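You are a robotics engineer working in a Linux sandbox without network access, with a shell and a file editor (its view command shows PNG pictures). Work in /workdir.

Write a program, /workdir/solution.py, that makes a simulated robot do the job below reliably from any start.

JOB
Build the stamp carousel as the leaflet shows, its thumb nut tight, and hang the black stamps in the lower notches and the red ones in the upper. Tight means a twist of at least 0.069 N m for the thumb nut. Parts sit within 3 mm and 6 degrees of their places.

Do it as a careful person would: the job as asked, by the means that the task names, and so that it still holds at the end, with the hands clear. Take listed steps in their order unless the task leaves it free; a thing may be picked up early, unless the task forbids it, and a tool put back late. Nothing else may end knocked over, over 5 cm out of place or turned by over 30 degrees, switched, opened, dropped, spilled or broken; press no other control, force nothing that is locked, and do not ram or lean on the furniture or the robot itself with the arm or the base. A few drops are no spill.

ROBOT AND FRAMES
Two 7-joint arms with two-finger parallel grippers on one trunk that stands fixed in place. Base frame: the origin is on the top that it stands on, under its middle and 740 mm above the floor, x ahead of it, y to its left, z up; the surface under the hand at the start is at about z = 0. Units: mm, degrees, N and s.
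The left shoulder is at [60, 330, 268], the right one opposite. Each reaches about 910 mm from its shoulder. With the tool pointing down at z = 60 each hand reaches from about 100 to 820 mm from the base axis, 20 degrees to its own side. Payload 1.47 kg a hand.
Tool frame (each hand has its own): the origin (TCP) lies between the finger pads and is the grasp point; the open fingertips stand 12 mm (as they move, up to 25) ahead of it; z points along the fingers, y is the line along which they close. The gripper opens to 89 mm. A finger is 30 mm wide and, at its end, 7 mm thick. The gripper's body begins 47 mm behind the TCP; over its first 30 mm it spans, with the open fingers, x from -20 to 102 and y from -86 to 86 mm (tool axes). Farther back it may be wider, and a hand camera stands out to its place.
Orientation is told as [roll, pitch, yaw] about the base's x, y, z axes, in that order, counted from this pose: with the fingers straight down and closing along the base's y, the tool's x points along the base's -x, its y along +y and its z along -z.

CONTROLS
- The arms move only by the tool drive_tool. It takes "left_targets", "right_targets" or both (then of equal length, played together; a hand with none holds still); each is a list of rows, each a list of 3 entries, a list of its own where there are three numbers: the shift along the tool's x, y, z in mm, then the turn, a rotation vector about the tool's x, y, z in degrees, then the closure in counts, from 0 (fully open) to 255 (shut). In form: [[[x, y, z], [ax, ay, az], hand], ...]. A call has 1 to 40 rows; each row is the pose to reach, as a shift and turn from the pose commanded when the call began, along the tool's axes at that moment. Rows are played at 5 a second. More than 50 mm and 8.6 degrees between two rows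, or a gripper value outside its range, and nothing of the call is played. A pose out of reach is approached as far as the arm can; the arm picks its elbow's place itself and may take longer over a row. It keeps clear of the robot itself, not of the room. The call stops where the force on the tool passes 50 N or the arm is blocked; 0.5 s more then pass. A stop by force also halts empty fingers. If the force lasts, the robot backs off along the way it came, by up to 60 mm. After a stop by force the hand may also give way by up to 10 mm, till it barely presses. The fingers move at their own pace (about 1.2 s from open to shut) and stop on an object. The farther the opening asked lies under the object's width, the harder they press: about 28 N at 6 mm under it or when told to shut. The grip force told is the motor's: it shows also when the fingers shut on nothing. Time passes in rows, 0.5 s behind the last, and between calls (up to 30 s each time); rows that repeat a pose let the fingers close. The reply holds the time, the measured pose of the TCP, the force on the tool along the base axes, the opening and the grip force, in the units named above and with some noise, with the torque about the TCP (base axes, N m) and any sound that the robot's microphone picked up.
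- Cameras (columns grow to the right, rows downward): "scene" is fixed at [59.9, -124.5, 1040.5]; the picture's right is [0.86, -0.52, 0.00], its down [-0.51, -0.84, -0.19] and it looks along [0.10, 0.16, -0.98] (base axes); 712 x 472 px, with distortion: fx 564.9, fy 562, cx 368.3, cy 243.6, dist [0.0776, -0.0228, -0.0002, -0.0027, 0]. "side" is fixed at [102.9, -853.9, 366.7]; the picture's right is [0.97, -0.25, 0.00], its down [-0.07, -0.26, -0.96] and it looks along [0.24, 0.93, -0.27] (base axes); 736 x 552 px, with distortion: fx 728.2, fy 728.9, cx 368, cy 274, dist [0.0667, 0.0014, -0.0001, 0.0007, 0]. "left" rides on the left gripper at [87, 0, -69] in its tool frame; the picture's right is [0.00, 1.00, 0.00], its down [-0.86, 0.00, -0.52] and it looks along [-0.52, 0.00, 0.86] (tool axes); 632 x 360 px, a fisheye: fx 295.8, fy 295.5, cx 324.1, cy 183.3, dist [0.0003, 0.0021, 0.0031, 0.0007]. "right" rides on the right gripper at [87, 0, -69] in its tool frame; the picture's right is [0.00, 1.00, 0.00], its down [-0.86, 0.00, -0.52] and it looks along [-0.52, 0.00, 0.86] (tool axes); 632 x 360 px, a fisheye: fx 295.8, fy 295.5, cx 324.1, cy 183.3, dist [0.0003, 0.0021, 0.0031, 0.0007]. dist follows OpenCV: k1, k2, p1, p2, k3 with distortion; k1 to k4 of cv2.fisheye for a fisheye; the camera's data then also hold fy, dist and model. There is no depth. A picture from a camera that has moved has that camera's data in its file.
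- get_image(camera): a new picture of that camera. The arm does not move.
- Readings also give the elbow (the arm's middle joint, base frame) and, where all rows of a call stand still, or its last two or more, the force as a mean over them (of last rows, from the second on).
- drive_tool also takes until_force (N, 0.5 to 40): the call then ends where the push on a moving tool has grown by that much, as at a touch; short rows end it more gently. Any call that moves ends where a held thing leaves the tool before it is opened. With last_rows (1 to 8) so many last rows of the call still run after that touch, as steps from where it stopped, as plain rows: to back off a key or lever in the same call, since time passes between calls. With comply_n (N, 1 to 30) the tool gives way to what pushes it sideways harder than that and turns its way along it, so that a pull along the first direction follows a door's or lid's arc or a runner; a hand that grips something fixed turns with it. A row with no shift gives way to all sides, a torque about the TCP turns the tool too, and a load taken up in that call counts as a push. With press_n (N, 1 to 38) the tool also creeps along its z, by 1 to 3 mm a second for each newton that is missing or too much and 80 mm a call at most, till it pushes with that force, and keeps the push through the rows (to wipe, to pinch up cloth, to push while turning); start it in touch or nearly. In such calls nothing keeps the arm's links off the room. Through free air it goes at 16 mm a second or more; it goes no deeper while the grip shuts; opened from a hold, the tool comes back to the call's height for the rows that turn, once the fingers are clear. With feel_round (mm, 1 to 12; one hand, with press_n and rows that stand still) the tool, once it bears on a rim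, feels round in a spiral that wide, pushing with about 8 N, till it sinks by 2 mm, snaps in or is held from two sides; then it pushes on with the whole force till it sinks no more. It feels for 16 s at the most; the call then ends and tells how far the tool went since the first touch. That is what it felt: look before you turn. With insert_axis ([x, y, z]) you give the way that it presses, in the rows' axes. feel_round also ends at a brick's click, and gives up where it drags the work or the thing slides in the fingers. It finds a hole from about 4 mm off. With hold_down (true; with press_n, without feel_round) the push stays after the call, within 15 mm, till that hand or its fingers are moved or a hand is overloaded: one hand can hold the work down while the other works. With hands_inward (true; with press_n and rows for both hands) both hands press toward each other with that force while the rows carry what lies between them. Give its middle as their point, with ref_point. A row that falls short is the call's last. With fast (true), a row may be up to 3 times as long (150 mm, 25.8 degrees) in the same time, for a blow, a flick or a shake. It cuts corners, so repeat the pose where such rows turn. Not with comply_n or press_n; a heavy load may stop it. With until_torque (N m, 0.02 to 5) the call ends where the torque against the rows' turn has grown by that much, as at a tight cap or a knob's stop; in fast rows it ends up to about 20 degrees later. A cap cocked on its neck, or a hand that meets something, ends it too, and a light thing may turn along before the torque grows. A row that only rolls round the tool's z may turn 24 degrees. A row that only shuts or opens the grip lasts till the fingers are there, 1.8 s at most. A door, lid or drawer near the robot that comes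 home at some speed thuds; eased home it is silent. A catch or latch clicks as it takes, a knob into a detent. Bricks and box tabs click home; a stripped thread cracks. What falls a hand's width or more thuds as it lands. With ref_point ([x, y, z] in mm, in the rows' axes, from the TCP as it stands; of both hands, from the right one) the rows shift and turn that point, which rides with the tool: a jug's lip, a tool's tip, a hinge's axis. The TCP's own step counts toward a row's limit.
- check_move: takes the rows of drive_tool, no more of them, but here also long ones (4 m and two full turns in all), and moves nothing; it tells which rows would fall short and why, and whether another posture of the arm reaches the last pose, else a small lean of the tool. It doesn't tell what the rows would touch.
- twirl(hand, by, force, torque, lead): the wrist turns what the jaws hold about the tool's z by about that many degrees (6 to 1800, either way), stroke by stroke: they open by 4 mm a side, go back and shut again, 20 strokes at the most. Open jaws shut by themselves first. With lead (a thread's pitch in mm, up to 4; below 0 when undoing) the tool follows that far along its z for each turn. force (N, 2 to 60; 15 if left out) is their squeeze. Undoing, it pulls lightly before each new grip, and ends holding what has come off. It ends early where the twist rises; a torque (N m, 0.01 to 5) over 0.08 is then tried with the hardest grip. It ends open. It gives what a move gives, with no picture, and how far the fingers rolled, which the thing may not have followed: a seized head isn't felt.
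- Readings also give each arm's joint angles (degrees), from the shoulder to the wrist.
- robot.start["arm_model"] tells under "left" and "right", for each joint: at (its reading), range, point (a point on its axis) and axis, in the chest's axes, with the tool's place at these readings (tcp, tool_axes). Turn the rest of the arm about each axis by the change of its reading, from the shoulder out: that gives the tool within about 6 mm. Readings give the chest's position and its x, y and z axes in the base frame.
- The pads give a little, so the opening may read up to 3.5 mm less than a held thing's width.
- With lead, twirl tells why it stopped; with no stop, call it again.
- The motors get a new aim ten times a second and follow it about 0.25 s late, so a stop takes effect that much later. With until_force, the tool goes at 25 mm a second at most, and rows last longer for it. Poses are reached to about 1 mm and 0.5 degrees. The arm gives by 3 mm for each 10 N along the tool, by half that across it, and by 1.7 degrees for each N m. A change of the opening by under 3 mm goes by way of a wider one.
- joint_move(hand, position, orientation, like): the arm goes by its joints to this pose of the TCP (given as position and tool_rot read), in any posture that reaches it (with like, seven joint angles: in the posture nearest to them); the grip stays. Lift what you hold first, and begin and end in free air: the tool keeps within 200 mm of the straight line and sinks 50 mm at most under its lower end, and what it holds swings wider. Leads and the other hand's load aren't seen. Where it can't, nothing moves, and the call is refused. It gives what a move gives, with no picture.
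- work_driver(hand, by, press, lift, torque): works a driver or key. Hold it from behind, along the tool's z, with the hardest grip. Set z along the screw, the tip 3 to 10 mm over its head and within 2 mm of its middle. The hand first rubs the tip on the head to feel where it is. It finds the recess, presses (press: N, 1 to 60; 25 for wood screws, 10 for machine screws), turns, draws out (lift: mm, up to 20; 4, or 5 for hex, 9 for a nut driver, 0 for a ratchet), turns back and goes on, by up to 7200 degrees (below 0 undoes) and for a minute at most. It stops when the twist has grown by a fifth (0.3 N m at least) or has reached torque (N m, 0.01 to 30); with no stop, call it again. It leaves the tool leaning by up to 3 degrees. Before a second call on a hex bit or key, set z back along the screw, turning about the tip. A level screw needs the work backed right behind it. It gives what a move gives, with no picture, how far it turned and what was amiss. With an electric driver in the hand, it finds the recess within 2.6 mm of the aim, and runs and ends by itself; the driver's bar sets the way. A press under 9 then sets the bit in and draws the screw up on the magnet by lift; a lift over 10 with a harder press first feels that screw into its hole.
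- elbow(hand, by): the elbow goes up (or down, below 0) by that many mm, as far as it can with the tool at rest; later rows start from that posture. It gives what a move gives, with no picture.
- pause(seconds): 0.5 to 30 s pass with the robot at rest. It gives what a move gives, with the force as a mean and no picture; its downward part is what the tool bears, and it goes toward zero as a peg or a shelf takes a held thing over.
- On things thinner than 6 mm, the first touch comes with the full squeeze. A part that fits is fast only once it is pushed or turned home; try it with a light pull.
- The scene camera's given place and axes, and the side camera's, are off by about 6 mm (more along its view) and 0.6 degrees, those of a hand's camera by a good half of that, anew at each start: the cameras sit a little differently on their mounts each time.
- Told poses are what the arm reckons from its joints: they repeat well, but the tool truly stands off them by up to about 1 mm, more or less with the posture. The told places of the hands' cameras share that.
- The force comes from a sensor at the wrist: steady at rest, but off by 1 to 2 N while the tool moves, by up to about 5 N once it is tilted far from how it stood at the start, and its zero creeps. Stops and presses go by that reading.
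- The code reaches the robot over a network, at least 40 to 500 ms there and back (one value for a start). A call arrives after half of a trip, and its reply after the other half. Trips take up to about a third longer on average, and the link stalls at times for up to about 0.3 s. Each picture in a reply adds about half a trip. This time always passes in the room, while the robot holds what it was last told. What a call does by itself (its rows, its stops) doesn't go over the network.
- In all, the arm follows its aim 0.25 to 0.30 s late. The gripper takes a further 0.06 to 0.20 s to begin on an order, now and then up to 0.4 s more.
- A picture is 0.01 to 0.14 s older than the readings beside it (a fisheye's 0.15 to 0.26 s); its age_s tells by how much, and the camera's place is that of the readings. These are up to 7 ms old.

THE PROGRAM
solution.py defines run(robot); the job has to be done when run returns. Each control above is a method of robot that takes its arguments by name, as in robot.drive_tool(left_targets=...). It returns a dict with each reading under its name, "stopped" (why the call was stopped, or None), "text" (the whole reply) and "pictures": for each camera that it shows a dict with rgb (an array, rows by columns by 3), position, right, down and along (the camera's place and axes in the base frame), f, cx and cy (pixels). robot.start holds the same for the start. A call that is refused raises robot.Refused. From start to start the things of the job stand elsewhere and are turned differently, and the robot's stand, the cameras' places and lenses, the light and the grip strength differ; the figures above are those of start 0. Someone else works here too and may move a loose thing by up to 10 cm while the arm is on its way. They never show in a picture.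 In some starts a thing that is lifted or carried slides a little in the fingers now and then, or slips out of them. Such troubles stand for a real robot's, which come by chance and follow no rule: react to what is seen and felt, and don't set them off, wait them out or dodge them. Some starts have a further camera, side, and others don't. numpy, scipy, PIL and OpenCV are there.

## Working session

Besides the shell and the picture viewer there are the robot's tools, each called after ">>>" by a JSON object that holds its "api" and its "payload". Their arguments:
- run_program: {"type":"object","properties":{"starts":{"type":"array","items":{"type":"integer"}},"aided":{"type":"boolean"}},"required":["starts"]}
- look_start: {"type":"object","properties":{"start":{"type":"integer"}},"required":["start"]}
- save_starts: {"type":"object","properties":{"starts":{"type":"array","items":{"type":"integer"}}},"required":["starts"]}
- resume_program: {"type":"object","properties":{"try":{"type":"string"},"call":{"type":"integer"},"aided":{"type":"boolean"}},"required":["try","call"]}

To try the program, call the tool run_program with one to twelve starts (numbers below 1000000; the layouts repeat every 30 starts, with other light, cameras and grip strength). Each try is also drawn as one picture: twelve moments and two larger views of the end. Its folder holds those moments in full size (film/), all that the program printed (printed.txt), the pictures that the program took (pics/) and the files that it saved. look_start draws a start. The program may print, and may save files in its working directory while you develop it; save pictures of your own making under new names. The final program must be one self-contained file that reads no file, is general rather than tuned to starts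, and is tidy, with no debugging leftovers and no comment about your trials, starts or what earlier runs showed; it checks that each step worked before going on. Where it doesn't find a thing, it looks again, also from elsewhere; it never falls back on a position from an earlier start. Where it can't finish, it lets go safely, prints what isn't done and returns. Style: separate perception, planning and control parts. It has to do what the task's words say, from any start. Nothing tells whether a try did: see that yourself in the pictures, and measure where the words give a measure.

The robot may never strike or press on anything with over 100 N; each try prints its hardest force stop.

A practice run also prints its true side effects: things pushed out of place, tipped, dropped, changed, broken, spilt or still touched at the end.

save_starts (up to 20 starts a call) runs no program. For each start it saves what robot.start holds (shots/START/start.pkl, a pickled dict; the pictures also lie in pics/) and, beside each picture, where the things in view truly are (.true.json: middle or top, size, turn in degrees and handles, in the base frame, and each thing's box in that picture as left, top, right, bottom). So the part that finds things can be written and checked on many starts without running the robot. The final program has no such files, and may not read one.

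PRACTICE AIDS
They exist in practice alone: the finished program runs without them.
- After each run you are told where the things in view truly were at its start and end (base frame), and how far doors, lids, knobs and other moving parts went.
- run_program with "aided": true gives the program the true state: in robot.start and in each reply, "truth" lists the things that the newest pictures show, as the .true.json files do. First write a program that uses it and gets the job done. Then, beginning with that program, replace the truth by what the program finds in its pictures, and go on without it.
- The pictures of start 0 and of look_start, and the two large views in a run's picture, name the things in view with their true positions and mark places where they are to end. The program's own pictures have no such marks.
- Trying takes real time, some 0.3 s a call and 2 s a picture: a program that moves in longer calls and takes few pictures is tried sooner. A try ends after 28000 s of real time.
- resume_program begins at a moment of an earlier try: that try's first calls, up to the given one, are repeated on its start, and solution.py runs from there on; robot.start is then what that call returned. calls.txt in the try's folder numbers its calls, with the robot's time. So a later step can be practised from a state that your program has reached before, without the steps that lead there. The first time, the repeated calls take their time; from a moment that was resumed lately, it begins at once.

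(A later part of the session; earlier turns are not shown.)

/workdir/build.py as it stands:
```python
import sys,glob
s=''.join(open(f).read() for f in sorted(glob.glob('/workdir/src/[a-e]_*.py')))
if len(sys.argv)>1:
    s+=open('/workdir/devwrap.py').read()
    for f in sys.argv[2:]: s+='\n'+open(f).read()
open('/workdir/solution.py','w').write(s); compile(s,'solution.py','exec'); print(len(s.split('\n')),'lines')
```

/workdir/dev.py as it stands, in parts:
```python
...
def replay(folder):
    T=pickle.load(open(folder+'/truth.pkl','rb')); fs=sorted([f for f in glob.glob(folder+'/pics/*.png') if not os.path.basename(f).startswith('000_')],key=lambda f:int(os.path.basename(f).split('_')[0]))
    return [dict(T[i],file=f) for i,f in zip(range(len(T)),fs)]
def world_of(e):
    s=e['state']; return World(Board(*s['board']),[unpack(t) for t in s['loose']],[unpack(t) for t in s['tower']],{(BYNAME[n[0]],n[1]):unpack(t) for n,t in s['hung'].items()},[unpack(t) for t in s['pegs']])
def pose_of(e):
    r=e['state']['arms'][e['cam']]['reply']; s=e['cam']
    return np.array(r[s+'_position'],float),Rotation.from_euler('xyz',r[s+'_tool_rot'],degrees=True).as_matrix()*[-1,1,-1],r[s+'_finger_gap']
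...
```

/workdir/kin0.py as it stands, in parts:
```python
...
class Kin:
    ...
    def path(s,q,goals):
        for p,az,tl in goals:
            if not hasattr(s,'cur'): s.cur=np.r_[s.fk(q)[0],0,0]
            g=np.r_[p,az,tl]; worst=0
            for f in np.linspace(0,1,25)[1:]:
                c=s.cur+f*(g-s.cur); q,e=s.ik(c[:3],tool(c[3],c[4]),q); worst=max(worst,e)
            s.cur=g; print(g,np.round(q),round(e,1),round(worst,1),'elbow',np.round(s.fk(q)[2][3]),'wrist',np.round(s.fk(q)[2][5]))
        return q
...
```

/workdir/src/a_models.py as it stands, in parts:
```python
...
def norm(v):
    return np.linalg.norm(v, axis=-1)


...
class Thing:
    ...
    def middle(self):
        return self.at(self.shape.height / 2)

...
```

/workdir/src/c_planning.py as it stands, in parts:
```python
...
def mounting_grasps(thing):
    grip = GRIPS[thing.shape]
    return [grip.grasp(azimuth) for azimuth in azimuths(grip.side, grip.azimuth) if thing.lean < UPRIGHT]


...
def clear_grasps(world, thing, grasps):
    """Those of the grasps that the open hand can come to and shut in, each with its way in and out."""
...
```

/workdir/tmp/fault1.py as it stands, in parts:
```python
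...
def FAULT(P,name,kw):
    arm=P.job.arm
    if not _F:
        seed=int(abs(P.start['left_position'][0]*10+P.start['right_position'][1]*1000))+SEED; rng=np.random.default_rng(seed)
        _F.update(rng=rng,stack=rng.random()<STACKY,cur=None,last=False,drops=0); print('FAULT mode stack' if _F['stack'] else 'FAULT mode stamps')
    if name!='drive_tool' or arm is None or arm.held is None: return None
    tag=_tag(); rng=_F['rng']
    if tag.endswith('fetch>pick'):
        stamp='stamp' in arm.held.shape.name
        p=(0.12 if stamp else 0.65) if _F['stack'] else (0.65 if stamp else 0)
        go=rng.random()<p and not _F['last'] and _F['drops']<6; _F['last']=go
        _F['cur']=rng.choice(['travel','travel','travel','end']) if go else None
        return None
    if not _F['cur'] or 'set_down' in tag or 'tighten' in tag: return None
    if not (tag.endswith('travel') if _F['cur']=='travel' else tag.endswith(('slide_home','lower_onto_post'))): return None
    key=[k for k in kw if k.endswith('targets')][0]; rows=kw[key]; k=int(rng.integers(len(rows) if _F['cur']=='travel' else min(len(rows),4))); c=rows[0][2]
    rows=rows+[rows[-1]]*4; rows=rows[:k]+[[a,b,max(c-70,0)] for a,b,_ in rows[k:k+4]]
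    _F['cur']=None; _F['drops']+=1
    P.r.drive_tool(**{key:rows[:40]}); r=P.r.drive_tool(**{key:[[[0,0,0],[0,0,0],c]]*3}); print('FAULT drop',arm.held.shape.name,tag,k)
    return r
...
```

```bash
cd /workdir && cat tmp/t29.py; echo -----; cat tmp/t40.py; echo ----; cat tmp/t45.py; ls runs | tail -30 | tr '\n' ' '; ls -la tmp/cand*.pkl; cat devwrap.py
```

```text
import sys; sys.path.insert(0,"."); from dev import *
import collections,copy
rng=np.random.default_rng(1)
E=replay('runs/024_start6')
idx={'black':[i for i,e in enumerate(E) if e['tag']=='hang>sight_load'][3],'red':[i for i,e in enumerate(E) if e['tag']=='hang>sight_load'][8]}
def trial(kind,rmin,rmax,z,n):
    C=collections.Counter(); t0=time.time(); bad=[]
    while sum(C.values())<n:
        w=world_of(E[idx[kind]]); sh=SH[kind]; poses=list(rest_poses(sh,True)); p=poses[0] if rng.random()<.15 else poses[rng.integers(len(poses))]
        r=rng.uniform(rmin,rmax); a=rng.uniform(0,360); c=(w.post+heading(a)*r)*[1,1,0]
        th=p.moved(c+UP*(z if z else (8 if w.board.beyond(c)<0 else 0)))
        if min(distance_to(o,th.skin).min() for o in w.things())<-1 or w.board.off_table(th.skin).max()>0: continue
        w.loose.append(th); res='none'
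        for part,g in itertools.product(neighbours(w,th),(moving_grasps,makeshift_grasps)):
            G=list(itertools.islice(clear_grasps(w,part,g(part,'right')),3))
            if G: res=('own ' if part is th else 'neighbour ')+g.__name__[:5]+(' side' if len(G[0].way)>1 else ''); break
        C[res]+=1
        if res=='none' or res[0]=='n': bad.append((round(r),round(wrap(azimuth_of(th.axis)-a)),round(th.lean)))
    print(kind,rmin,rmax,z,dict(C),f'{(time.time()-t0)/n:.1f}s',bad)
trial('black',70,110,0,40); trial('black',110,200,0,40); trial('red',70,110,0,30); trial('red',20,70,95,20)
-----
import sys; sys.path.insert(0,"."); from dev import *
import collections
for s,p in ((8,(82,-17,15)),(14,(274,71,23)),(29,(147,232,14)),(11,(151,283,13)),(11,(199,301,45))):
    E=replay(f'runs/025_start{s}'); best=None
    for g in tours(E):
        e=E[g[0]]; tr=[t for t in e['truth'] if norm(np.array(t['centre'])-p)<7 and t['tilt']>3]
        if not tr or norm(pose_of(e)[0][:2]-p[:2])>200: continue
        w=world_now(E,g[0]); sh=truthing(tr[0]).shape; V=[view_of(E[i]) for i in g]
        w.loose=[t for t in w.loose if norm(t.middle-p)>20 and min(norm(t.middle-x['centre']) for x in e['truth'])<6]
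        R=[(t,sc) for t,sc in search(sh,V,resting_places(w,np.array(p),30),w.things(),True) if not overlaps(t,w.things()+STAND)]
        if R: best=lean_on_peg(w,R[0][0]),R[0][1]; break
    if not best: print(s,p,'not found'); continue
    th,sc=best; w.loose.append(th); t0=time.time(); out=[]
    for g in (moving_grasps,makeshift_grasps):
        G=list(clear_grasps(w,th,g(th,'right'))); K={(round(x.azimuth),round(x.tilt)) for x in G}
        out.append(f"{len(G)}/{len(K)}"+(f" az{G[0].azimuth:.0f} t{G[0].tilt:.0f} h{G[0].height:.0f} w{G[0].width:.0f} way{len(G[0].way)}" if G else ''))
    print(s,p,sh.name,f"{sc:.2f} e={(th.middle-tr[0]['centre']).round(1)} l{th.lean:.0f}/{tr[0]['tilt']} az{azimuth_of(th.axis):.0f}",out,len(ways_out(w,th)),f'{time.time()-t0:.0f}s')
    if s==8:
        R=sorted(((clearance(w,[g.pose(th)],g.opening,None,None,8),g) for g in makeshift_grasps(th,'right')),key=lambda x:-x[0])[:4]
        for c,g in R:
            P=g.pose(th); B=hand_balls(g.opening); pts=P[:3]+B[:,:3]@tool_axes(P).T
            print('  ',round(c,1),round(g.azimuth),g.tilt,g.height,round(g.width),[(o.shape.name,round((distance_to(o,pts)-B[:,3]).min(),1)) for o in w.things()+STAND if (distance_to(o,pts)-B[:,3]).min()<5])
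    if s==14:
        (tp,),_=refine([th],[freedom([5,5,4],[6,6,4])],V,w.things(th)); print(tp.lean,tp.middle,match(tp,V,w.things(th)),match(th,V,w.things(th)),[v.eye.round() for v in V])
        ims=[crop(v,th.middle,80,300,[x]) for x in (th,tp) for v in V]; mont(ims,'tmp/m.png',cols=3,gain=1,scale=1)
----
import sys; sys.path.insert(0,"."); from dev import *
s=int(sys.argv[1]); p=np.array(eval(sys.argv[2]),float); E=replay(f'runs/029_start{s}'); ims=[]; n=0
for g in tours(E):
    e=E[g[0]]; tr=[t for t in e['truth'] if norm(np.array(t['centre'])-p)<7]
    if not tr or norm(pose_of(e)[0][:2]-p[:2])>float(sys.argv[3]): continue
    w=world_of(e); sh=truthing(tr[0]).shape; V=[view_of(E[i]) for i in g]
    R=search(sh,V,places_near(p,30)+UP*(8 if p[2]>19 else 0),w.things(),True)
    print(g,pose_of(e)[0].round(),'off',w.board.off_table(p[None]),[(t.middle.round(),round(t.lean),round(sc,2)) for t,sc in R[:2]],'inworld',[t.middle.round() for t in w.loose if norm(t.middle-p)<25])
    if n<2: ims+=[crop(v,p,90,300,[R[0][0]] if R else []) for v in V]
    n+=1
    if n>3: break
mont(ims,'tmp/m.png',cols=3,gain=1,scale=1)
025_start3 025_start4 025_start8 025_start9 026_start8 027_start42 027_start43 027_start44 027_start45 027_start46 027_start47 027_start48 027_start49 027_start50 027_start51 027_start53 027_start59 028_start46 029_start60 029_start62 029_start63 029_start64 029_start66 029_start68 029_start69 029_start72 029_start74 029_start77 029_start82 029_start89 -rw-r--r-- 1 agent agent 176342 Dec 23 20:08 tmp/cand0.pkl
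-rw-r--r-- 1 agent agent  98440 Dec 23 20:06 tmp/cand1.pkl


# ---------------- dev wrapper (not part of the final program)
import sys as _sys, pickle as _pickle, time as _time, traceback as _tb
_SH={'foot':FOOT,'sleeve':SLEEVE,'large':LARGE_DISC,'small':SMALL_DISC,'nut':NUT,'black':BLACK_STAMP,'red':RED_STAMP}
def _f(v,n=1): return ','.join(f'{x:.{n}f}' for x in np.ravel(v))
def _tag():
    return '>'.join(fr.name for fr in _tb.extract_stack() if fr.name in Job.__dict__ and fr.name not in('run','look','<lambda>'))
def _pack(t): return None if t is None else (t.shape.name,t.origin.copy(),t.axes.copy())
def _snap(job):
    w=job.world
    if w is None: return None
    return dict(board=(w.board.centre,w.board.axes,w.board.half,w.board.verge),loose=[_pack(t) for t in w.loose],tower=[_pack(t) for t in w.tower],
                hung={(n[0].name,n[1]):_pack(t) for n,t in w.hung.items()},pegs=[_pack(t) for t in w.pegs],tight=job.tight,
                arms={s:dict(eye=a.camera.eye,axes=a.camera.axes,white=a.camera.board_colour,held=_pack(a.held),opening=a.opening,
                             reply={k:v for k,v in a.reply.items() if k.startswith(s)}) for s,a in job.arms.items()})
class _Proxy:
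    def __init__(s,robot):
        s.r=robot; s.start=robot.start; s.Refused=robot.Refused; s.job=None; s.T={}; s.n=0; s.truth=None; s.t=0
    def __getattr__(s,name):
        def call(**kw):
            s.n+=1
            try: r=(FAULT and FAULT(s,name,kw)) or getattr(s.r,name)(**kw)
            except s.Refused as e: print(s.n,name,'REFUSED',str(e)[:200]); raise
            if name=='get_image':
                s.truth=r.get('truth'); s.T[len(s.T)]=dict(n=s.n,tag=_tag(),cam=kw['camera'],truth=s.truth,state=_snap(s.job)); print(s.n,'IMAGE',len(s.T)-1,_tag())
            elif name=='check_move':
                if 'every row is in reach' not in r['text']: print(s.n,'check NO',r['text'][:200].replace('\n',' '))
            elif name!='pause':
                side=kw.get('hand') or ('left' if 'left_targets' in kw else 'right'); a=s.job.arms[side]; old=a.reply; a.reply=r; s.t=r['time_s']
                ex=[l[:150] for l in r['text'].split('\n') if not l.startswith(('time_s','left_','right_','chest','left joints','right joints')) and 'changed by as much' not in l]
                print(s.n,r['time_s'],side[0],name[:5],*[f'{k}={v}' for k,v in kw.items() if k in('until_force','feel_round','by')],_f(a.pose),'F',_f(r[side+'_contact_force']),'Tz',r[side+'_torque'][2],'g',a.gap,'q',_f(r[side+'_joint angles'],0),'STOP' if r['stopped'] else '',*ex); a.reply=old
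            return r
        return call
def _err(P,t):
    c=[x for x in P.truth or [] if [k for k in _SH if k in x['name']] and _SH[[k for k in _SH if k in x['name']][0]] is t.shape]
    if not c: return f'{t.shape.name[:5]}@{_f(t.middle)} l{t.lean:.0f}'
    x=min(c,key=lambda x:norm(x['centre']-t.middle)); e=t.middle-x['centre']
    return f"{t.shape.name[:5]} e={_f(e)}"+(f" y{wrap(t.yaw-x['yaw'],360/t.shape.notches[0]):.1f}" if t.shape.notches else '')+(f" l{t.lean:.0f}/{x['tilt']}" if max(t.lean,x['tilt'])>2 else '')
def _odd(P,t):
    return t.lean>2 or abs(t.origin[2]-8)>2 or min([norm(x['centre']-t.middle) for x in P.truth or []]+[99])>2.5
def _after(P,name,what):
    fn=getattr(Job,name)
    def g(self,*a,**k):
        r=fn(self,*a,**k); print('  #',name,' | '.join(_err(P,t) for t in what(self,*a) if t is not None)); return r
    setattr(Job,name,g)
_run=run
def run(robot):
    out=_sys.stdout; _sys.stdout=open('log.txt','w',buffering=1); P=_Proxy(robot); t0=_time.time(); c0=_time.process_time()
    init=Job.__init__
    def _init(self,r): P.job=self; init(self,r)
    Job.__init__=_init
    for n,w in (('survey',lambda j:j.world.things()),('take_stock',lambda j,*a:[t for t in j.world.loose if _odd(P,t)]),('measure_carousel',lambda j:[j.world.tower[0],*j.world.discs.values()]),('confirm',lambda j,t,v:[t]),
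                ('sight_load',lambda j:[j.arm.load]),('sight_nut',lambda j,v:j.world.tower[-1:]),('slide_home',lambda j,n:[j.world.hung[n],j.world.seat_in(n)]),('inspect',lambda j:j.world.carousel)): _after(P,n,w)
    for n in ('settle','fit_along'):
        def mk(fn,n):
            def g(*a,**k):
                t,sc=fn(*a,**k); who=_sys._getframe(1).f_code.co_name
                if who!='search' and (who!='check_loose' or sc<.6): print('   score',who,t.shape.name[:5],f'{sc:.2f}')
                return t,sc
            return g
        globals()[n]=mk(globals()[n],n)
    _ch=Job.choose
    def choose(self,t,G):
        g=_ch(self,t,G); print('  > choose',t.shape.name,_f(t.middle,0),f'lean {t.lean:.0f} az {azimuth_of(t.axis):.0f}',g and f'az {g.azimuth:.0f} tilt {g.tilt:.0f} h {g.height:.0f} open {g.opening:.0f} {"MAKESHIFT" if g.makeshift else ""} way {_f(g.way[-1],0)}'); return g
    Job.choose=choose
    _ad=adopt
    def _adopt(w,finds,bar):
        old=w.things(); _ad(w,finds,bar)
        if P.job.unsurveyed: return
        for t,sc in finds:
            if t not in old and not getattr(t,'told',0)==bar: t.told=bar; print('  > find','TAKEN' if t in w.things() else 'left ',f'{sc:.2f}',_f(t.middle,0),_err(P,t))
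    globals()['adopt']=_adopt
    _ts=Job.take_stock
    def take_stock(self,near):
        _ts(self,near); print('  > truth',[(x['name'][:5],x['centre'],x['tilt'],x['yaw']) for x in P.truth or [] if x['tilt']>2])
    Job.take_stock=take_stock
    try: _run(P)
    except Exception: _tb.print_exc(file=_sys.stdout)
    finally:
        _pickle.dump(P.T,open('truth.pkl','wb')); _sys.stdout.close(); _sys.stdout=out
        L=open('log.txt').read().split('\n'); print(f'sim {P.t} real {_time.time()-t0:.0f} cpu {_time.process_time()-c0:.0f} calls {P.n}; setbacks:',sum(l.startswith('Setback') for l in L),[l[9:45] for l in L if l.startswith('Setback') and 'slipped' not in l][:5],L[-2][:200])
FAULT=None
```

```bash
cd /workdir && export OMP_NUM_THREADS=1 && cat > tmp/t47.py <<'E'
import sys; sys.path.insert(0,"."); from dev import *
# does the margin block the ordinary mounting grasps? at the first look of each pick
import collections
C=collections.Counter()
for r in sorted(glob.glob('runs/027_start*')):
    E=replay(r); last=None
    for i,e in enumerate(E):
        if e['tag'].endswith('fetch>pick') and not E[i-1]['tag'].endswith('fetch>pick'):
            w=world_of(e); p=pose_of(e)[0]
            th=min(w.loose,key=lambda t:norm((t.middle-p)[:2]))
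            G=list(itertools.islice(clear_grasps(w,th,mounting_grasps(th)),3))
            C[th.shape.name,len(G)]+=1
            if len(G)<3: print(r,i,th.shape.name,th.middle.round(),len(G))
print(C)
E
time python3 tmp/t47.py
```

```text
Counter({('black stamp', 3): 75, ('red stamp', 3): 48, ('sleeve', 3): 25, ('thumb nut', 3): 13, ('large disc', 3): 12, ('small disc', 3): 12})
real	0m10.410s
user	0m6.409s
sys	0m0.247s
```

```bash
cd /workdir && python3 build.py && wc -l solution.py && grep -c "_Proxy" solution.py
```

```text
2005 lines
2004 solution.py
0
```

>>> {"api": "run_program", "payload": {"starts": [100,101,102,103,104,105,106,107,108,109,110,111]}}

```text
start 100: the program ran to its end; ended at 1075 s after 725 calls; force stops 0; side effects: none; picture: runs/030_start100/film.png
truly, at the start (base frame, mm): carousel foot middle [290.0, -18.0, 107.0], turned -89.0 degrees; spacer sleeve middle [377.0, 89.0, 41.0], turned -89.0 degrees; large notched disc middle [318.0, 228.0, 17.0], turned -89.0 degrees; black rubber stamp middle [218.0, -145.0, 41.0], turned -89.0 degrees; black rubber stamp middle [221.0, -265.0, 41.0], turned -89.0 degrees; black rubber stamp middle [294.0, -203.0, 41.0], turned -89.0 degrees; black rubber stamp middle [297.0, -323.0, 41.0], turned -89.0 degrees; black rubber stamp middle [368.0, -141.0, 41.0], turned -89.0 degrees; black rubber stamp middle [371.0, -261.0, 41.0], turned -89.0 degrees; spacer sleeve middle [187.0, 285.0, 41.0], turned -89.0 degrees; small notched disc middle [216.0, 110.0, 17.0], turned -89.0 degrees; red rubber stamp middle [219.0, -205.0, 41.0], turned -89.0 degrees; red rubber stamp middle [222.0, -325.0, 41.0], turned -89.0 degrees; red rubber stamp middle [293.0, -143.0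, 41.0], turned -89.0 degrees; red rubber stamp middle [296.0, -263.0, 41.0], turned -89.0 degrees; thumb nut middle [189.0, 215.0, 26.0], turned -89.0 degrees
truly, at the end (base frame, mm): carousel foot middle [290.0, -17.0, 107.0], turned -89.0 degrees; spacer sleeve middle [290.0, -17.0, 58.0], turned -88.0 degrees; large notched disc middle [290.0, -17.0, 100.0], turned -89.0 degrees; black rubber stamp middle [348.0, 18.0, 82.0], turned -57.0 degrees; black rubber stamp middle [231.0, -51.0, 82.0], turned 123.0 degrees; black rubber stamp middle [289.0, 52.0, 82.0], turned 2.0 degrees; black rubber stamp middle [291.0, -85.0, 82.0], turned -177.0 degrees; black rubber stamp middle [350.0, -50.0, 82.0], turned -118.0 degrees; black rubber stamp middle [231.0, 17.0, 82.0], turned 62.0 degrees; small notched disc middle [290.0, -17.0, 183.0], turned -89.0 degrees; red rubber stamp middle [289.0, 20.0, 165.0], turned 3.0 degrees; red rubber stamp middle [291.0, -55.0, 165.0], turned -177.0 degrees; red rubber stamp middle [327.0, -16.0, 165.0], turned -87.0 degrees; red rubber stamp middle [253.0, -18.0, 165.0], turned 77.0 degrees; thumb nut middle [290.0, -17.0, 209.0], turned 170.0 degrees
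The carousel is built and all ten stamps hang.

start 101: the program ran to its end; ended at 1150 s after 762 calls; force stops 0; side effects: none; picture: runs/030_start101/film.png
truly, at the start (base frame, mm): carousel foot middle [300.0, -15.0, 107.0], turned -90.0 degrees; spacer sleeve middle [390.0, 90.0, 41.0], turned -90.0 degrees; large notched disc middle [335.0, 230.0, 17.0], turned -90.0 degrees; black rubber stamp middle [225.0, -140.0, 41.0], turned -90.0 degrees; black rubber stamp middle [225.0, -260.0, 41.0], turned -90.0 degrees; black rubber stamp middle [300.0, -200.0, 41.0], turned -90.0 degrees; black rubber stamp middle [300.0, -320.0, 41.0], turned -90.0 degrees; black rubber stamp middle [375.0, -140.0, 41.0], turned -90.0 degrees; black rubber stamp middle [375.0, -260.0, 41.0], turned -90.0 degrees; spacer sleeve middle [205.0, 290.0, 41.0], turned -90.0 degrees; small notched disc middle [230.0, 115.0, 17.0], turned -90.0 degrees; red rubber stamp middle [225.0, -200.0, 41.0], turned -90.0 degrees; red rubber stamp middle [225.0, -320.0, 41.0], turned -90.0 degrees; red rubber stamp middle [300.0, -140.0, 41.0], turned -90.0 degrees; red rubber stamp middle [300.0, -260.0, 41.0], turned -90.0 degrees; thumb nut middle [205.0, 220.0, 26.0], turned -90.0 degrees
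truly, at the end (base frame, mm): carousel foot middle [299.0, -14.0, 107.0], turned -90.0 degrees; spacer sleeve middle [299.0, -14.0, 58.0], turned -89.0 degrees; large notched disc middle [299.0, -14.0, 100.0], turned -91.0 degrees; black rubber stamp middle [357.0, -49.0, 82.0], turned -121.0 degrees; black rubber stamp middle [240.0, 21.0, 82.0], turned 59.0 degrees; black rubber stamp middle [301.0, 54.0, 82.0], turned -2.0 degrees; black rubber stamp middle [298.0, -82.0, 82.0], turned 179.0 degrees; black rubber stamp middle [359.0, 18.0, 82.0], turned -61.0 degrees; black rubber stamp middle [239.0, -47.0, 82.0], turned 119.0 degrees; spacer sleeve middle [299.0, -14.0, 141.0], turned -76.0 degrees; small notched disc middle [299.0, -13.0, 183.0], turned -91.0 degrees; red rubber stamp middle [299.0, 24.0, 165.0], turned -9.0 degrees; red rubber stamp middle [299.0, -51.0, 165.0], turned 179.0 degrees; red rubber stamp middle [336.0, -14.0, 165.0], turned -91.0 degrees; red rubber stamp middle [262.0, -13.0, 165.0], turned 89.0 degrees; thumb nut middle [299.0, -14.0, 209.0], turned 174.0 degrees
Setback: the thumb nut is not where it was.
The carousel is built and all ten stamps hang.

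start 102: the program ran to its end; ended at 1165 s after 722 calls; force stops 0; side effects: none; picture: runs/030_start102/film.png
truly, at the start (base frame, mm): carousel foot middle [300.0, -15.0, 107.0], turned -90.0 degrees; spacer sleeve middle [390.0, 90.0, 41.0], turned -90.0 degrees; large notched disc middle [335.0, 230.0, 17.0], turned -90.0 degrees; black rubber stamp middle [225.0, -140.0, 41.0], turned -90.0 degrees; black rubber stamp middle [225.0, -260.0, 41.0], turned -90.0 degrees; black rubber stamp middle [300.0, -200.0, 41.0], turned -90.0 degrees; black rubber stamp middle [300.0, -320.0, 41.0], turned -90.0 degrees; black rubber stamp middle [375.0, -140.0, 41.0], turned -90.0 degrees; black rubber stamp middle [375.0, -260.0, 41.0], turned -90.0 degrees; spacer sleeve middle [205.0, 290.0, 41.0], turned -90.0 degrees; small notched disc middle [230.0, 115.0, 17.0], turned -90.0 degrees; red rubber stamp middle [225.0, -200.0, 41.0], turned -90.0 degrees; red rubber stamp middle [225.0, -320.0, 41.0], turned -90.0 degrees; red rubber stamp middle [300.0, -140.0, 41.0], turned -90.0 degrees; red rubber stamp middle [300.0, -260.0, 41.0], turned -90.0 degrees; thumb nut middle [205.0, 220.0, 26.0], turned -90.0 degrees
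truly, at the end (base frame, mm): carousel foot middle [300.0, -14.0, 107.0], turned -91.0 degrees; spacer sleeve middle [300.0, -14.0, 58.0], turned -89.0 degrees; large notched disc middle [300.0, -14.0, 100.0], turned -91.0 degrees; black rubber stamp middle [358.0, -48.0, 82.0], turned -121.0 degrees; black rubber stamp middle [241.0, 22.0, 82.0], turned 59.0 degrees; black rubber stamp middle [301.0, 55.0, 82.0], turned -9.0 degrees; black rubber stamp middle [299.0, -82.0, 82.0], turned 179.0 degrees; black rubber stamp middle [359.0, 20.0, 82.0], turned -60.0 degrees; black rubber stamp middle [240.0, -46.0, 82.0], turned 120.0 degrees; spacer sleeve middle [299.0, -14.0, 141.0], turned -88.0 degrees; small notched disc middle [300.0, -14.0, 183.0], turned -91.0 degrees; red rubber stamp middle [300.0, 23.0, 165.0], turned -1.0 degrees; red rubber stamp middle [299.0, -51.0, 165.0], turned -180.0 degrees; red rubber stamp middle [338.0, -14.0, 165.0], turned -91.0 degrees; red rubber stamp middle [262.0, -13.0, 165.0], turned 89.0 degrees; thumb nut middle [300.0, -14.0, 209.0], turned 170.0 degrees
The carousel is built and all ten stamps hang.

start 103: the program ran to its end; ended at 1212 s after 734 calls; force stops 0; side effects: none; picture: runs/030_start103/film.png
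truly, at the start (base frame, mm): carousel foot middle [280.0, -21.0, 107.0], turned -88.0 degrees; spacer sleeve middle [367.0, 86.0, 41.0], turned -88.0 degrees; large notched disc middle [308.0, 225.0, 17.0], turned -88.0 degrees; black rubber stamp middle [209.0, -149.0, 41.0], turned -88.0 degrees; black rubber stamp middle [213.0, -269.0, 41.0], turned -88.0 degrees; black rubber stamp middle [286.0, -206.0, 41.0], turned -88.0 degrees; black rubber stamp middle [289.0, -326.0, 41.0], turned -88.0 degrees; black rubber stamp middle [359.0, -144.0, 41.0], turned -88.0 degrees; black rubber stamp middle [362.0, -264.0, 41.0], turned -88.0 degrees; spacer sleeve middle [176.0, 281.0, 41.0], turned -88.0 degrees; small notched disc middle [206.0, 106.0, 17.0], turned -88.0 degrees; red rubber stamp middle [211.0, -209.0, 41.0], turned -88.0 degrees; red rubber stamp middle [214.0, -328.0, 41.0], turned -88.0 degrees; red rubber stamp middle [284.0, -146.0, 41.0], turned -88.0 degrees; red rubber stamp middle [287.0, -266.0, 41.0], turned -88.0 degrees; thumb nut middle [178.0, 211.0, 26.0], turned -88.0 degrees
truly, at the end (base frame, mm): carousel foot middle [281.0, -21.0, 107.0], turned -89.0 degrees; spacer sleeve middle [280.0, -20.0, 58.0], turned -88.0 degrees; large notched disc middle [281.0, -21.0, 100.0], turned -89.0 degrees; black rubber stamp middle [339.0, 13.0, 82.0], turned -57.0 degrees; black rubber stamp middle [223.0, -56.0, 82.0], turned 139.0 degrees; black rubber stamp middle [280.0, 47.0, 82.0], turned 3.0 degrees; black rubber stamp middle [282.0, -89.0, 82.0], turned -177.0 degrees; black rubber stamp middle [341.0, -54.0, 82.0], turned -117.0 degrees; black rubber stamp middle [221.0, 12.0, 82.0], turned 63.0 degrees; spacer sleeve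 middle [280.0, -21.0, 141.0], turned -44.0 degrees; small notched disc middle [280.0, -20.0, 183.0], turned -89.0 degrees; red rubber stamp middle [279.0, 17.0, 165.0], turned 3.0 degrees; red rubber stamp middle [281.0, -58.0, 165.0], turned -177.0 degrees; red rubber stamp middle [318.0, -20.0, 165.0], turned -87.0 degrees; red rubber stamp middle [244.0, -22.0, 165.0], turned 79.0 degrees; thumb nut middle [281.0, -21.0, 209.0], turned 174.0 degrees
The carousel is built and all ten stamps hang.

start 104: the program ran to its end; ended at 1164 s after 769 calls; force stops 0; side effects: none; picture: runs/030_start104/film.png
truly, at the start (base frame, mm): carousel foot middle [301.0, -21.0, 107.0], turned -91.0 degrees; spacer sleeve middle [394.0, 81.0, 41.0], turned -91.0 degrees; large notched disc middle [343.0, 223.0, 17.0], turned -91.0 degrees; black rubber stamp middle [223.0, -144.0, 41.0], turned -91.0 degrees; black rubber stamp middle [220.0, -264.0, 41.0], turned -91.0 degrees; black rubber stamp middle [297.0, -206.0, 41.0], turned -91.0 degrees; black rubber stamp middle [293.0, -326.0, 41.0], turned -91.0 degrees; black rubber stamp middle [373.0, -148.0, 41.0], turned -91.0 degrees; black rubber stamp middle [370.0, -268.0, 41.0], turned -91.0 degrees; spacer sleeve middle [214.0, 286.0, 41.0], turned -91.0 degrees; small notched disc middle [235.0, 111.0, 17.0], turned -91.0 degrees; red rubber stamp middle [222.0, -204.0, 41.0], turned -91.0 degrees; red rubber stamp middle [218.0, -324.0, 41.0], turned -91.0 degrees; red rubber stamp middle [298.0, -146.0, 41.0], turned -91.0 degrees; red rubber stamp middle [295.0, -266.0, 41.0], turned -91.0 degrees; thumb nut middle [212.0, 216.0, 26.0], turned -91.0 degrees
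truly, at the end (base frame, mm): carousel foot middle [301.0, -21.0, 107.0], turned -94.0 degrees; spacer sleeve middle [300.0, -22.0, 58.0], turned -91.0 degrees; large notched disc middle [300.0, -22.0, 100.0], turned -96.0 degrees; black rubber stamp middle [362.0, 6.0, 82.0], turned -68.0 degrees; black rubber stamp middle [238.0, -49.0, 82.0], turned 113.0 degrees; black rubber stamp middle [245.0, 18.0, 82.0], turned 52.0 degrees; black rubber stamp middle [294.0, -89.0, 82.0], turned 172.0 degrees; black rubber stamp middle [307.0, 46.0, 82.0], turned -8.0 degrees; black rubber stamp middle [355.0, -62.0, 82.0], turned -128.0 degrees; spacer sleeve middle [300.0, -22.0, 141.0], turned -96.0 degrees; small notched disc middle [300.0, -22.0, 183.0], turned -97.0 degrees; red rubber stamp middle [304.0, 16.0, 165.0], turned -9.0 degrees; red rubber stamp middle [297.0, -58.0, 165.0], turned 172.0 degrees; red rubber stamp middle [337.0, -26.0, 165.0], turned -98.0 degrees; red rubber stamp middle [264.0, -18.0, 165.0], turned 82.0 degrees; thumb nut middle [301.0, -21.0, 209.0], turned 168.0 degrees
Setback: the large disc is not where it was.
The carousel is built and all ten stamps hang.

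start 105: the program ran to its end; ended at 1184 s after 716 calls; force stops 0; side effects: none; picture: runs/030_start105/film.png
truly, at the start (base frame, mm): carousel foot middle [290.0, -13.0, 107.0], turned -92.0 degrees; spacer sleeve middle [383.0, 89.0, 41.0], turned -92.0 degrees; large notched disc middle [332.0, 231.0, 17.0], turned -92.0 degrees; black rubber stamp middle [212.0, -136.0, 41.0], turned -92.0 degrees; black rubber stamp middle [208.0, -256.0, 41.0], turned -92.0 degrees; black rubber stamp middle [285.0, -198.0, 41.0], turned -92.0 degrees; black rubber stamp middle [281.0, -318.0, 41.0], turned -92.0 degrees; black rubber stamp middle [361.0, -140.0, 41.0], turned -92.0 degrees; black rubber stamp middle [358.0, -260.0, 41.0], turned -92.0 degrees; spacer sleeve middle [203.0, 294.0, 41.0], turned -92.0 degrees; small notched disc middle [224.0, 119.0, 17.0], turned -92.0 degrees; red rubber stamp middle [210.0, -196.0, 41.0], turned -92.0 degrees; red rubber stamp middle [207.0, -316.0, 41.0], turned -92.0 degrees; red rubber stamp middle [286.0, -138.0, 41.0], turned -92.0 degrees; red rubber stamp middle [283.0, -258.0, 41.0], turned -92.0 degrees; thumb nut middle [201.0, 224.0, 26.0], turned -92.0 degrees
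truly, at the end (base frame, mm): carousel foot middle [289.0, -12.0, 107.0], turned -93.0 degrees; spacer sleeve middle [289.0, -12.0, 58.0], turned -90.0 degrees; large notched disc middle [289.0, -12.0, 100.0], turned -93.0 degrees; black rubber stamp middle [349.0, 19.0, 82.0], turned -65.0 degrees; black rubber stamp middle [228.0, -43.0, 82.0], turned 115.0 degrees; black rubber stamp middle [232.0, 25.0, 82.0], turned 55.0 degrees; black rubber stamp middle [285.0, -80.0, 82.0], turned 176.0 degrees; black rubber stamp middle [292.0, 56.0, 82.0], turned -5.0 degrees; black rubber stamp middle [346.0, -50.0, 82.0], turned -125.0 degrees; spacer sleeve middle [289.0, -12.0, 141.0], turned -63.0 degrees; small notched disc middle [289.0, -12.0, 183.0], turned -93.0 degrees; red rubber stamp middle [292.0, 25.0, 165.0], turned -5.0 degrees; red rubber stamp middle [287.0, -49.0, 165.0], turned 175.0 degrees; red rubber stamp middle [326.0, -14.0, 165.0], turned -95.0 degrees; red rubber stamp middle [252.0, -10.0, 165.0], turned 85.0 degrees; thumb nut middle [289.0, -12.0, 209.0], turned 168.0 degrees
The carousel is built and all ten stamps hang.

start 106: the program ran to its end; ended at 1342 s after 717 calls; force stops 0; side effects: none; picture: runs/030_start106/film.png
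truly, at the start (base frame, mm): carousel foot middle [300.0, -15.0, 107.0], turned -90.0 degrees; spacer sleeve middle [390.0, 90.0, 41.0], turned -90.0 degrees; large notched disc middle [335.0, 230.0, 17.0], turned -90.0 degrees; black rubber stamp middle [225.0, -140.0, 41.0], turned -90.0 degrees; black rubber stamp middle [225.0, -260.0, 41.0], turned -90.0 degrees; black rubber stamp middle [300.0, -200.0, 41.0], turned -90.0 degrees; black rubber stamp middle [300.0, -320.0, 41.0], turned -90.0 degrees; black rubber stamp middle [375.0, -140.0, 41.0], turned -90.0 degrees; black rubber stamp middle [375.0, -260.0, 41.0], turned -90.0 degrees; spacer sleeve middle [205.0, 290.0, 41.0], turned -90.0 degrees; small notched disc middle [230.0, 115.0, 17.0], turned -90.0 degrees; red rubber stamp middle [225.0, -200.0, 41.0], turned -90.0 degrees; red rubber stamp middle [225.0, -320.0, 41.0], turned -90.0 degrees; red rubber stamp middle [300.0, -140.0, 41.0], turned -90.0 degrees; red rubber stamp middle [300.0, -260.0, 41.0], turned -90.0 degrees; thumb nut middle [205.0, 220.0, 26.0], turned -90.0 degrees
truly, at the end (base frame, mm): carousel foot middle [300.0, -14.0, 107.0], turned -91.0 degrees; spacer sleeve middle [300.0, -13.0, 58.0], turned -89.0 degrees; large notched disc middle [300.0, -14.0, 100.0], turned -93.0 degrees; black rubber stamp middle [359.0, 18.0, 82.0], turned -63.0 degrees; black rubber stamp middle [240.0, -46.0, 82.0], turned 117.0 degrees; black rubber stamp middle [242.0, 23.0, 82.0], turned 58.0 degrees; black rubber stamp middle [297.0, -82.0, 82.0], turned 177.0 degrees; black rubber stamp middle [303.0, 53.0, 82.0], turned -3.0 degrees; black rubber stamp middle [357.0, -50.0, 82.0], turned -122.0 degrees; spacer sleeve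 middle [300.0, -14.0, 141.0], turned -77.0 degrees; small notched disc middle [301.0, -14.0, 183.0], turned -92.0 degrees; red rubber stamp middle [302.0, 23.0, 165.0], turned -2.0 degrees; red rubber stamp middle [298.0, -51.0, 165.0], turned 178.0 degrees; red rubber stamp middle [338.0, -15.0, 165.0], turned -93.0 degrees; red rubber stamp middle [263.0, -13.0, 165.0], turned 88.0 degrees; thumb nut middle [300.0, -14.0, 209.0], turned 169.0 degrees
The carousel is built and all ten stamps hang.

start 107: the program ran to its end; ended at 1189 s after 779 calls; force stops 0; side effects: none; picture: runs/030_start107/film.png
truly, at the start (base frame, mm): carousel foot middle [297.0, -15.0, 107.0], turned -92.0 degrees; spacer sleeve middle [391.0, 87.0, 41.0], turned -92.0 degrees; large notched disc middle [342.0, 229.0, 17.0], turned -92.0 degrees; black rubber stamp middle [217.0, -137.0, 41.0], turned -92.0 degrees; black rubber stamp middle [212.0, -256.0, 41.0], turned -92.0 degrees; black rubber stamp middle [290.0, -200.0, 41.0], turned -92.0 degrees; black rubber stamp middle [285.0, -319.0, 41.0], turned -92.0 degrees; black rubber stamp middle [367.0, -143.0, 41.0], turned -92.0 degrees; black rubber stamp middle [362.0, -263.0, 41.0], turned -92.0 degrees; spacer sleeve middle [215.0, 294.0, 41.0], turned -92.0 degrees; small notched disc middle [233.0, 118.0, 17.0], turned -92.0 degrees; red rubber stamp middle [215.0, -196.0, 41.0], turned -92.0 degrees; red rubber stamp middle [210.0, -316.0, 41.0], turned -92.0 degrees; red rubber stamp middle [292.0, -140.0, 41.0], turned -92.0 degrees; red rubber stamp middle [287.0, -259.0, 41.0], turned -92.0 degrees; thumb nut middle [212.0, 224.0, 26.0], turned -92.0 degrees
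truly, at the end (base frame, mm): carousel foot middle [298.0, -15.0, 107.0], turned -93.0 degrees; spacer sleeve middle [297.0, -14.0, 58.0], turned -88.0 degrees; large notched disc middle [298.0, -15.0, 100.0], turned -91.0 degrees; black rubber stamp middle [357.0, 18.0, 82.0], turned -64.0 degrees; black rubber stamp middle [237.0, -47.0, 82.0], turned 116.0 degrees; black rubber stamp middle [300.0, 54.0, 82.0], turned -4.0 degrees; black rubber stamp middle [297.0, -83.0, 82.0], turned 172.0 degrees; black rubber stamp middle [357.0, -50.0, 82.0], turned -124.0 degrees; black rubber stamp middle [240.0, 21.0, 82.0], turned 56.0 degrees; spacer sleeve middle [298.0, -14.0, 141.0], turned -63.0 degrees; small notched disc middle [298.0, -15.0, 183.0], turned -91.0 degrees; red rubber stamp middle [298.0, 22.0, 165.0], turned -4.0 degrees; red rubber stamp middle [297.0, -51.0, 165.0], turned 176.0 degrees; red rubber stamp middle [335.0, -16.0, 165.0], turned -94.0 degrees; red rubber stamp middle [261.0, -13.0, 165.0], turned 86.0 degrees; thumb nut middle [298.0, -15.0, 209.0], turned 168.0 degrees
Setback: the large disc slipped out of the fingers.
Setback: the large disc slipped out of the fingers.
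The carousel is built and all ten stamps hang.

start 108: the program ran to its end; ended at 1112 s after 734 calls; force stops 0; side effects: none; picture: runs/030_start108/film.png
truly, at the start (base frame, mm): carousel foot middle [285.0, -19.0, 107.0], turned -89.0 degrees; spacer sleeve middle [372.0, 88.0, 41.0], turned -89.0 degrees; large notched disc middle [313.0, 226.0, 17.0], turned -89.0 degrees; black rubber stamp middle [213.0, -146.0, 41.0], turned -89.0 degrees; black rubber stamp middle [216.0, -266.0, 41.0], turned -89.0 degrees; black rubber stamp middle [290.0, -204.0, 41.0], turned -89.0 degrees; black rubber stamp middle [293.0, -324.0, 41.0], turned -89.0 degrees; black rubber stamp middle [363.0, -142.0, 41.0], turned -89.0 degrees; black rubber stamp middle [366.0, -262.0, 41.0], turned -89.0 degrees; spacer sleeve middle [182.0, 283.0, 41.0], turned -89.0 degrees; small notched disc middle [211.0, 109.0, 17.0], turned -89.0 degrees; red rubber stamp middle [215.0, -206.0, 41.0], turned -89.0 degrees; red rubber stamp middle [218.0, -326.0, 41.0], turned -89.0 degrees; red rubber stamp middle [288.0, -144.0, 41.0], turned -89.0 degrees; red rubber stamp middle [291.0, -264.0, 41.0], turned -89.0 degrees; thumb nut middle [184.0, 213.0, 26.0], turned -89.0 degrees
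truly, at the end (base frame, mm): carousel foot middle [285.0, -19.0, 107.0], turned -89.0 degrees; spacer sleeve middle [286.0, -19.0, 58.0], turned -89.0 degrees; large notched disc middle [286.0, -18.0, 100.0], turned -89.0 degrees; black rubber stamp middle [345.0, 17.0, 82.0], turned -57.0 degrees; black rubber stamp middle [227.0, -53.0, 82.0], turned 123.0 degrees; black rubber stamp middle [285.0, 50.0, 82.0], turned 2.0 degrees; black rubber stamp middle [287.0, -86.0, 82.0], turned -178.0 degrees; black rubber stamp middle [345.0, -52.0, 82.0], turned -118.0 degrees; black rubber stamp middle [226.0, 15.0, 82.0], turned 62.0 degrees; spacer sleeve middle [285.0, -18.0, 141.0], turned -45.0 degrees; small notched disc middle [285.0, -18.0, 183.0], turned -90.0 degrees; red rubber stamp middle [285.0, 19.0, 165.0], turned 2.0 degrees; red rubber stamp middle [286.0, -56.0, 165.0], turned -178.0 degrees; red rubber stamp middle [323.0, -19.0, 165.0], turned -89.0 degrees; red rubber stamp middle [248.0, -18.0, 165.0], turned 77.0 degrees; thumb nut middle [285.0, -19.0, 209.0], turned 173.0 degrees
The carousel is built and all ten stamps hang.

start 109: the program ran to its end; ended at 1512 s after 807 calls; force stops 0; side effects: none; picture: runs/030_start109/film.png
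truly, at the start (base frame, mm): carousel foot middle [300.0, -15.0, 107.0], turned -90.0 degrees; spacer sleeve middle [390.0, 90.0, 41.0], turned -90.0 degrees; large notched disc middle [335.0, 230.0, 17.0], turned -90.0 degrees; black rubber stamp middle [225.0, -140.0, 41.0], turned -90.0 degrees; black rubber stamp middle [225.0, -260.0, 41.0], turned -90.0 degrees; black rubber stamp middle [300.0, -200.0, 41.0], turned -90.0 degrees; black rubber stamp middle [300.0, -320.0, 41.0], turned -90.0 degrees; black rubber stamp middle [375.0, -140.0, 41.0], turned -90.0 degrees; black rubber stamp middle [375.0, -260.0, 41.0], turned -90.0 degrees; spacer sleeve middle [205.0, 290.0, 41.0], turned -90.0 degrees; small notched disc middle [230.0, 115.0, 17.0], turned -90.0 degrees; red rubber stamp middle [225.0, -200.0, 41.0], turned -90.0 degrees; red rubber stamp middle [225.0, -320.0, 41.0], turned -90.0 degrees; red rubber stamp middle [300.0, -140.0, 41.0], turned -90.0 degrees; red rubber stamp middle [300.0, -260.0, 41.0], turned -90.0 degrees; thumb nut middle [205.0, 220.0, 26.0], turned -90.0 degrees
truly, at the end (base frame, mm): carousel foot middle [301.0, -13.0, 107.0], turned -91.0 degrees; spacer sleeve middle [301.0, -13.0, 58.0], turned -85.0 degrees; large notched disc middle [301.0, -13.0, 100.0], turned -92.0 degrees; black rubber stamp middle [305.0, 56.0, 82.0], turned -2.0 degrees; black rubber stamp middle [242.0, -45.0, 82.0], turned 118.0 degrees; black rubber stamp middle [244.0, 23.0, 82.0], turned 58.0 degrees; black rubber stamp middle [360.0, -48.0, 82.0], turned -122.0 degrees; black rubber stamp middle [362.0, 20.0, 82.0], turned -62.0 degrees; black rubber stamp middle [299.0, -81.0, 82.0], turned -170.0 degrees; spacer sleeve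 middle [301.0, -13.0, 141.0], turned -97.0 degrees; small notched disc middle [301.0, -12.0, 183.0], turned -92.0 degrees; red rubber stamp middle [304.0, 24.0, 165.0], turned -2.0 degrees; red rubber stamp middle [300.0, -49.0, 165.0], turned 178.0 degrees; red rubber stamp middle [339.0, -14.0, 165.0], turned -93.0 degrees; red rubber stamp middle [265.0, -11.0, 165.0], turned 88.0 degrees; thumb nut middle [301.0, -13.0, 209.0], turned 171.0 degrees
Setback: the sleeve slipped out of the fingers.
Setback: the black stamp is not where it was.
The carousel is built and all ten stamps hang.

start 110: the program ran to its end; ended at 1788 s after 1227 calls; force stops 0; side effects: none; picture: runs/030_start110/film.png
truly, at the start (base frame, mm): carousel foot middle [295.0, -21.0, 107.0], turned -88.0 degrees; spacer sleeve middle [381.0, 87.0, 41.0], turned -88.0 degrees; large notched disc middle [321.0, 225.0, 17.0], turned -88.0 degrees; black rubber stamp middle [225.0, -149.0, 41.0], turned -88.0 degrees; black rubber stamp middle [229.0, -269.0, 41.0], turned -88.0 degrees; black rubber stamp middle [302.0, -206.0, 41.0], turned -88.0 degrees; black rubber stamp middle [307.0, -326.0, 41.0], turned -88.0 degrees; black rubber stamp middle [375.0, -143.0, 41.0], turned -88.0 degrees; black rubber stamp middle [379.0, -263.0, 41.0], turned -88.0 degrees; spacer sleeve middle [189.0, 280.0, 41.0], turned -88.0 degrees; small notched disc middle [220.0, 106.0, 17.0], turned -88.0 degrees; red rubber stamp middle [227.0, -209.0, 41.0], turned -88.0 degrees; red rubber stamp middle [232.0, -329.0, 41.0], turned -88.0 degrees; red rubber stamp middle [300.0, -146.0, 41.0], turned -88.0 degrees; red rubber stamp middle [304.0, -266.0, 41.0], turned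 -88.0 degrees; thumb nut middle [191.0, 210.0, 26.0], turned -88.0 degrees
truly, at the end (base frame, mm): carousel foot middle [296.0, -20.0, 107.0], turned -89.0 degrees; spacer sleeve middle [296.0, -21.0, 58.0], turned -89.0 degrees; large notched disc middle [297.0, -20.0, 100.0], turned -89.0 degrees; black rubber stamp middle [355.0, 15.0, 82.0], turned 59.0 degrees; black rubber stamp middle [236.0, 13.0, 82.0], turned 63.0 degrees; black rubber stamp middle [298.0, -89.0, 82.0], turned -160.0 degrees; black rubber stamp middle [238.0, -55.0, 82.0], turned 128.0 degrees; black rubber stamp middle [357.0, -53.0, 82.0], turned -117.0 degrees; black rubber stamp middle [296.0, 48.0, 82.0], turned 4.0 degrees; spacer sleeve middle [297.0, -20.0, 141.0], turned -59.0 degrees; small notched disc middle [297.0, -20.0, 183.0], turned -90.0 degrees; red rubber stamp middle [296.0, 17.0, 165.0], turned 3.0 degrees; red rubber stamp middle [297.0, -57.0, 165.0], turned -70.0 degrees; red rubber stamp middle [334.0, -20.0, 165.0], turned -87.0 degrees; red rubber stamp middle [260.0, -21.0, 165.0], turned 78.0 degrees; thumb nut middle [296.0, -20.0, 209.0], turned 171.0 degrees
Setback: the black stamp is not where it was.
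Setback: the black stamp slipped out of the fingers.
Setback: the red stamp slipped out of the fingers.
Setback: the red stamp is not where it was.
Setback: the right hand did not get where it was sent.
The carousel is built and all ten stamps hang.

start 111: the program ran to its end; ended at 1258 s after 727 calls; force stops 0; side effects: none; picture: runs/030_start111/film.png
truly, at the start (base frame, mm): carousel foot middle [320.0, -17.0, 107.0], turned -90.0 degrees; spacer sleeve middle [409.0, 88.0, 41.0], turned -90.0 degrees; large notched disc middle [353.0, 228.0, 17.0], turned -90.0 degrees; black rubber stamp middle [246.0, -143.0, 41.0], turned -90.0 degrees; black rubber stamp middle [247.0, -263.0, 41.0], turned -90.0 degrees; black rubber stamp middle [321.0, -202.0, 41.0], turned -90.0 degrees; black rubber stamp middle [322.0, -322.0, 41.0], turned -90.0 degrees; black rubber stamp middle [396.0, -142.0, 41.0], turned -90.0 degrees; black rubber stamp middle [397.0, -262.0, 41.0], turned -90.0 degrees; spacer sleeve middle [223.0, 287.0, 41.0], turned -90.0 degrees; small notched disc middle [249.0, 112.0, 17.0], turned -90.0 degrees; red rubber stamp middle [246.0, -203.0, 41.0], turned -90.0 degrees; red rubber stamp middle [247.0, -323.0, 41.0], turned -90.0 degrees; red rubber stamp middle [321.0, -142.0, 41.0], turned -90.0 degrees; red rubber stamp middle [322.0, -262.0, 41.0], turned -90.0 degrees; thumb nut middle [223.0, 217.0, 26.0], turned -90.0 degrees
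truly, at the end (base frame, mm): carousel foot middle [321.0, -14.0, 107.0], turned -93.0 degrees; spacer sleeve middle [321.0, -14.0, 58.0], turned -92.0 degrees; large notched disc middle [322.0, -14.0, 100.0], turned -93.0 degrees; black rubber stamp middle [383.0, 17.0, 82.0], turned -62.0 degrees; black rubber stamp middle [262.0, -45.0, 82.0], turned 117.0 degrees; black rubber stamp middle [325.0, 54.0, 82.0], turned -3.0 degrees; black rubber stamp middle [318.0, -82.0, 82.0], turned 177.0 degrees; black rubber stamp middle [379.0, -50.0, 82.0], turned -123.0 degrees; black rubber stamp middle [265.0, 22.0, 82.0], turned 58.0 degrees; spacer sleeve middle [322.0, -14.0, 141.0], turned -78.0 degrees; small notched disc middle [322.0, -14.0, 183.0], turned -92.0 degrees; red rubber stamp middle [324.0, 24.0, 165.0], turned -2.0 degrees; red rubber stamp middle [320.0, -51.0, 165.0], turned 177.0 degrees; red rubber stamp middle [359.0, -15.0, 165.0], turned -92.0 degrees; red rubber stamp middle [285.0, -13.0, 165.0], turned 87.0 degrees; thumb nut middle [321.0, -14.0, 209.0], turned 168.0 degrees
The carousel is built and all ten stamps hang.
```

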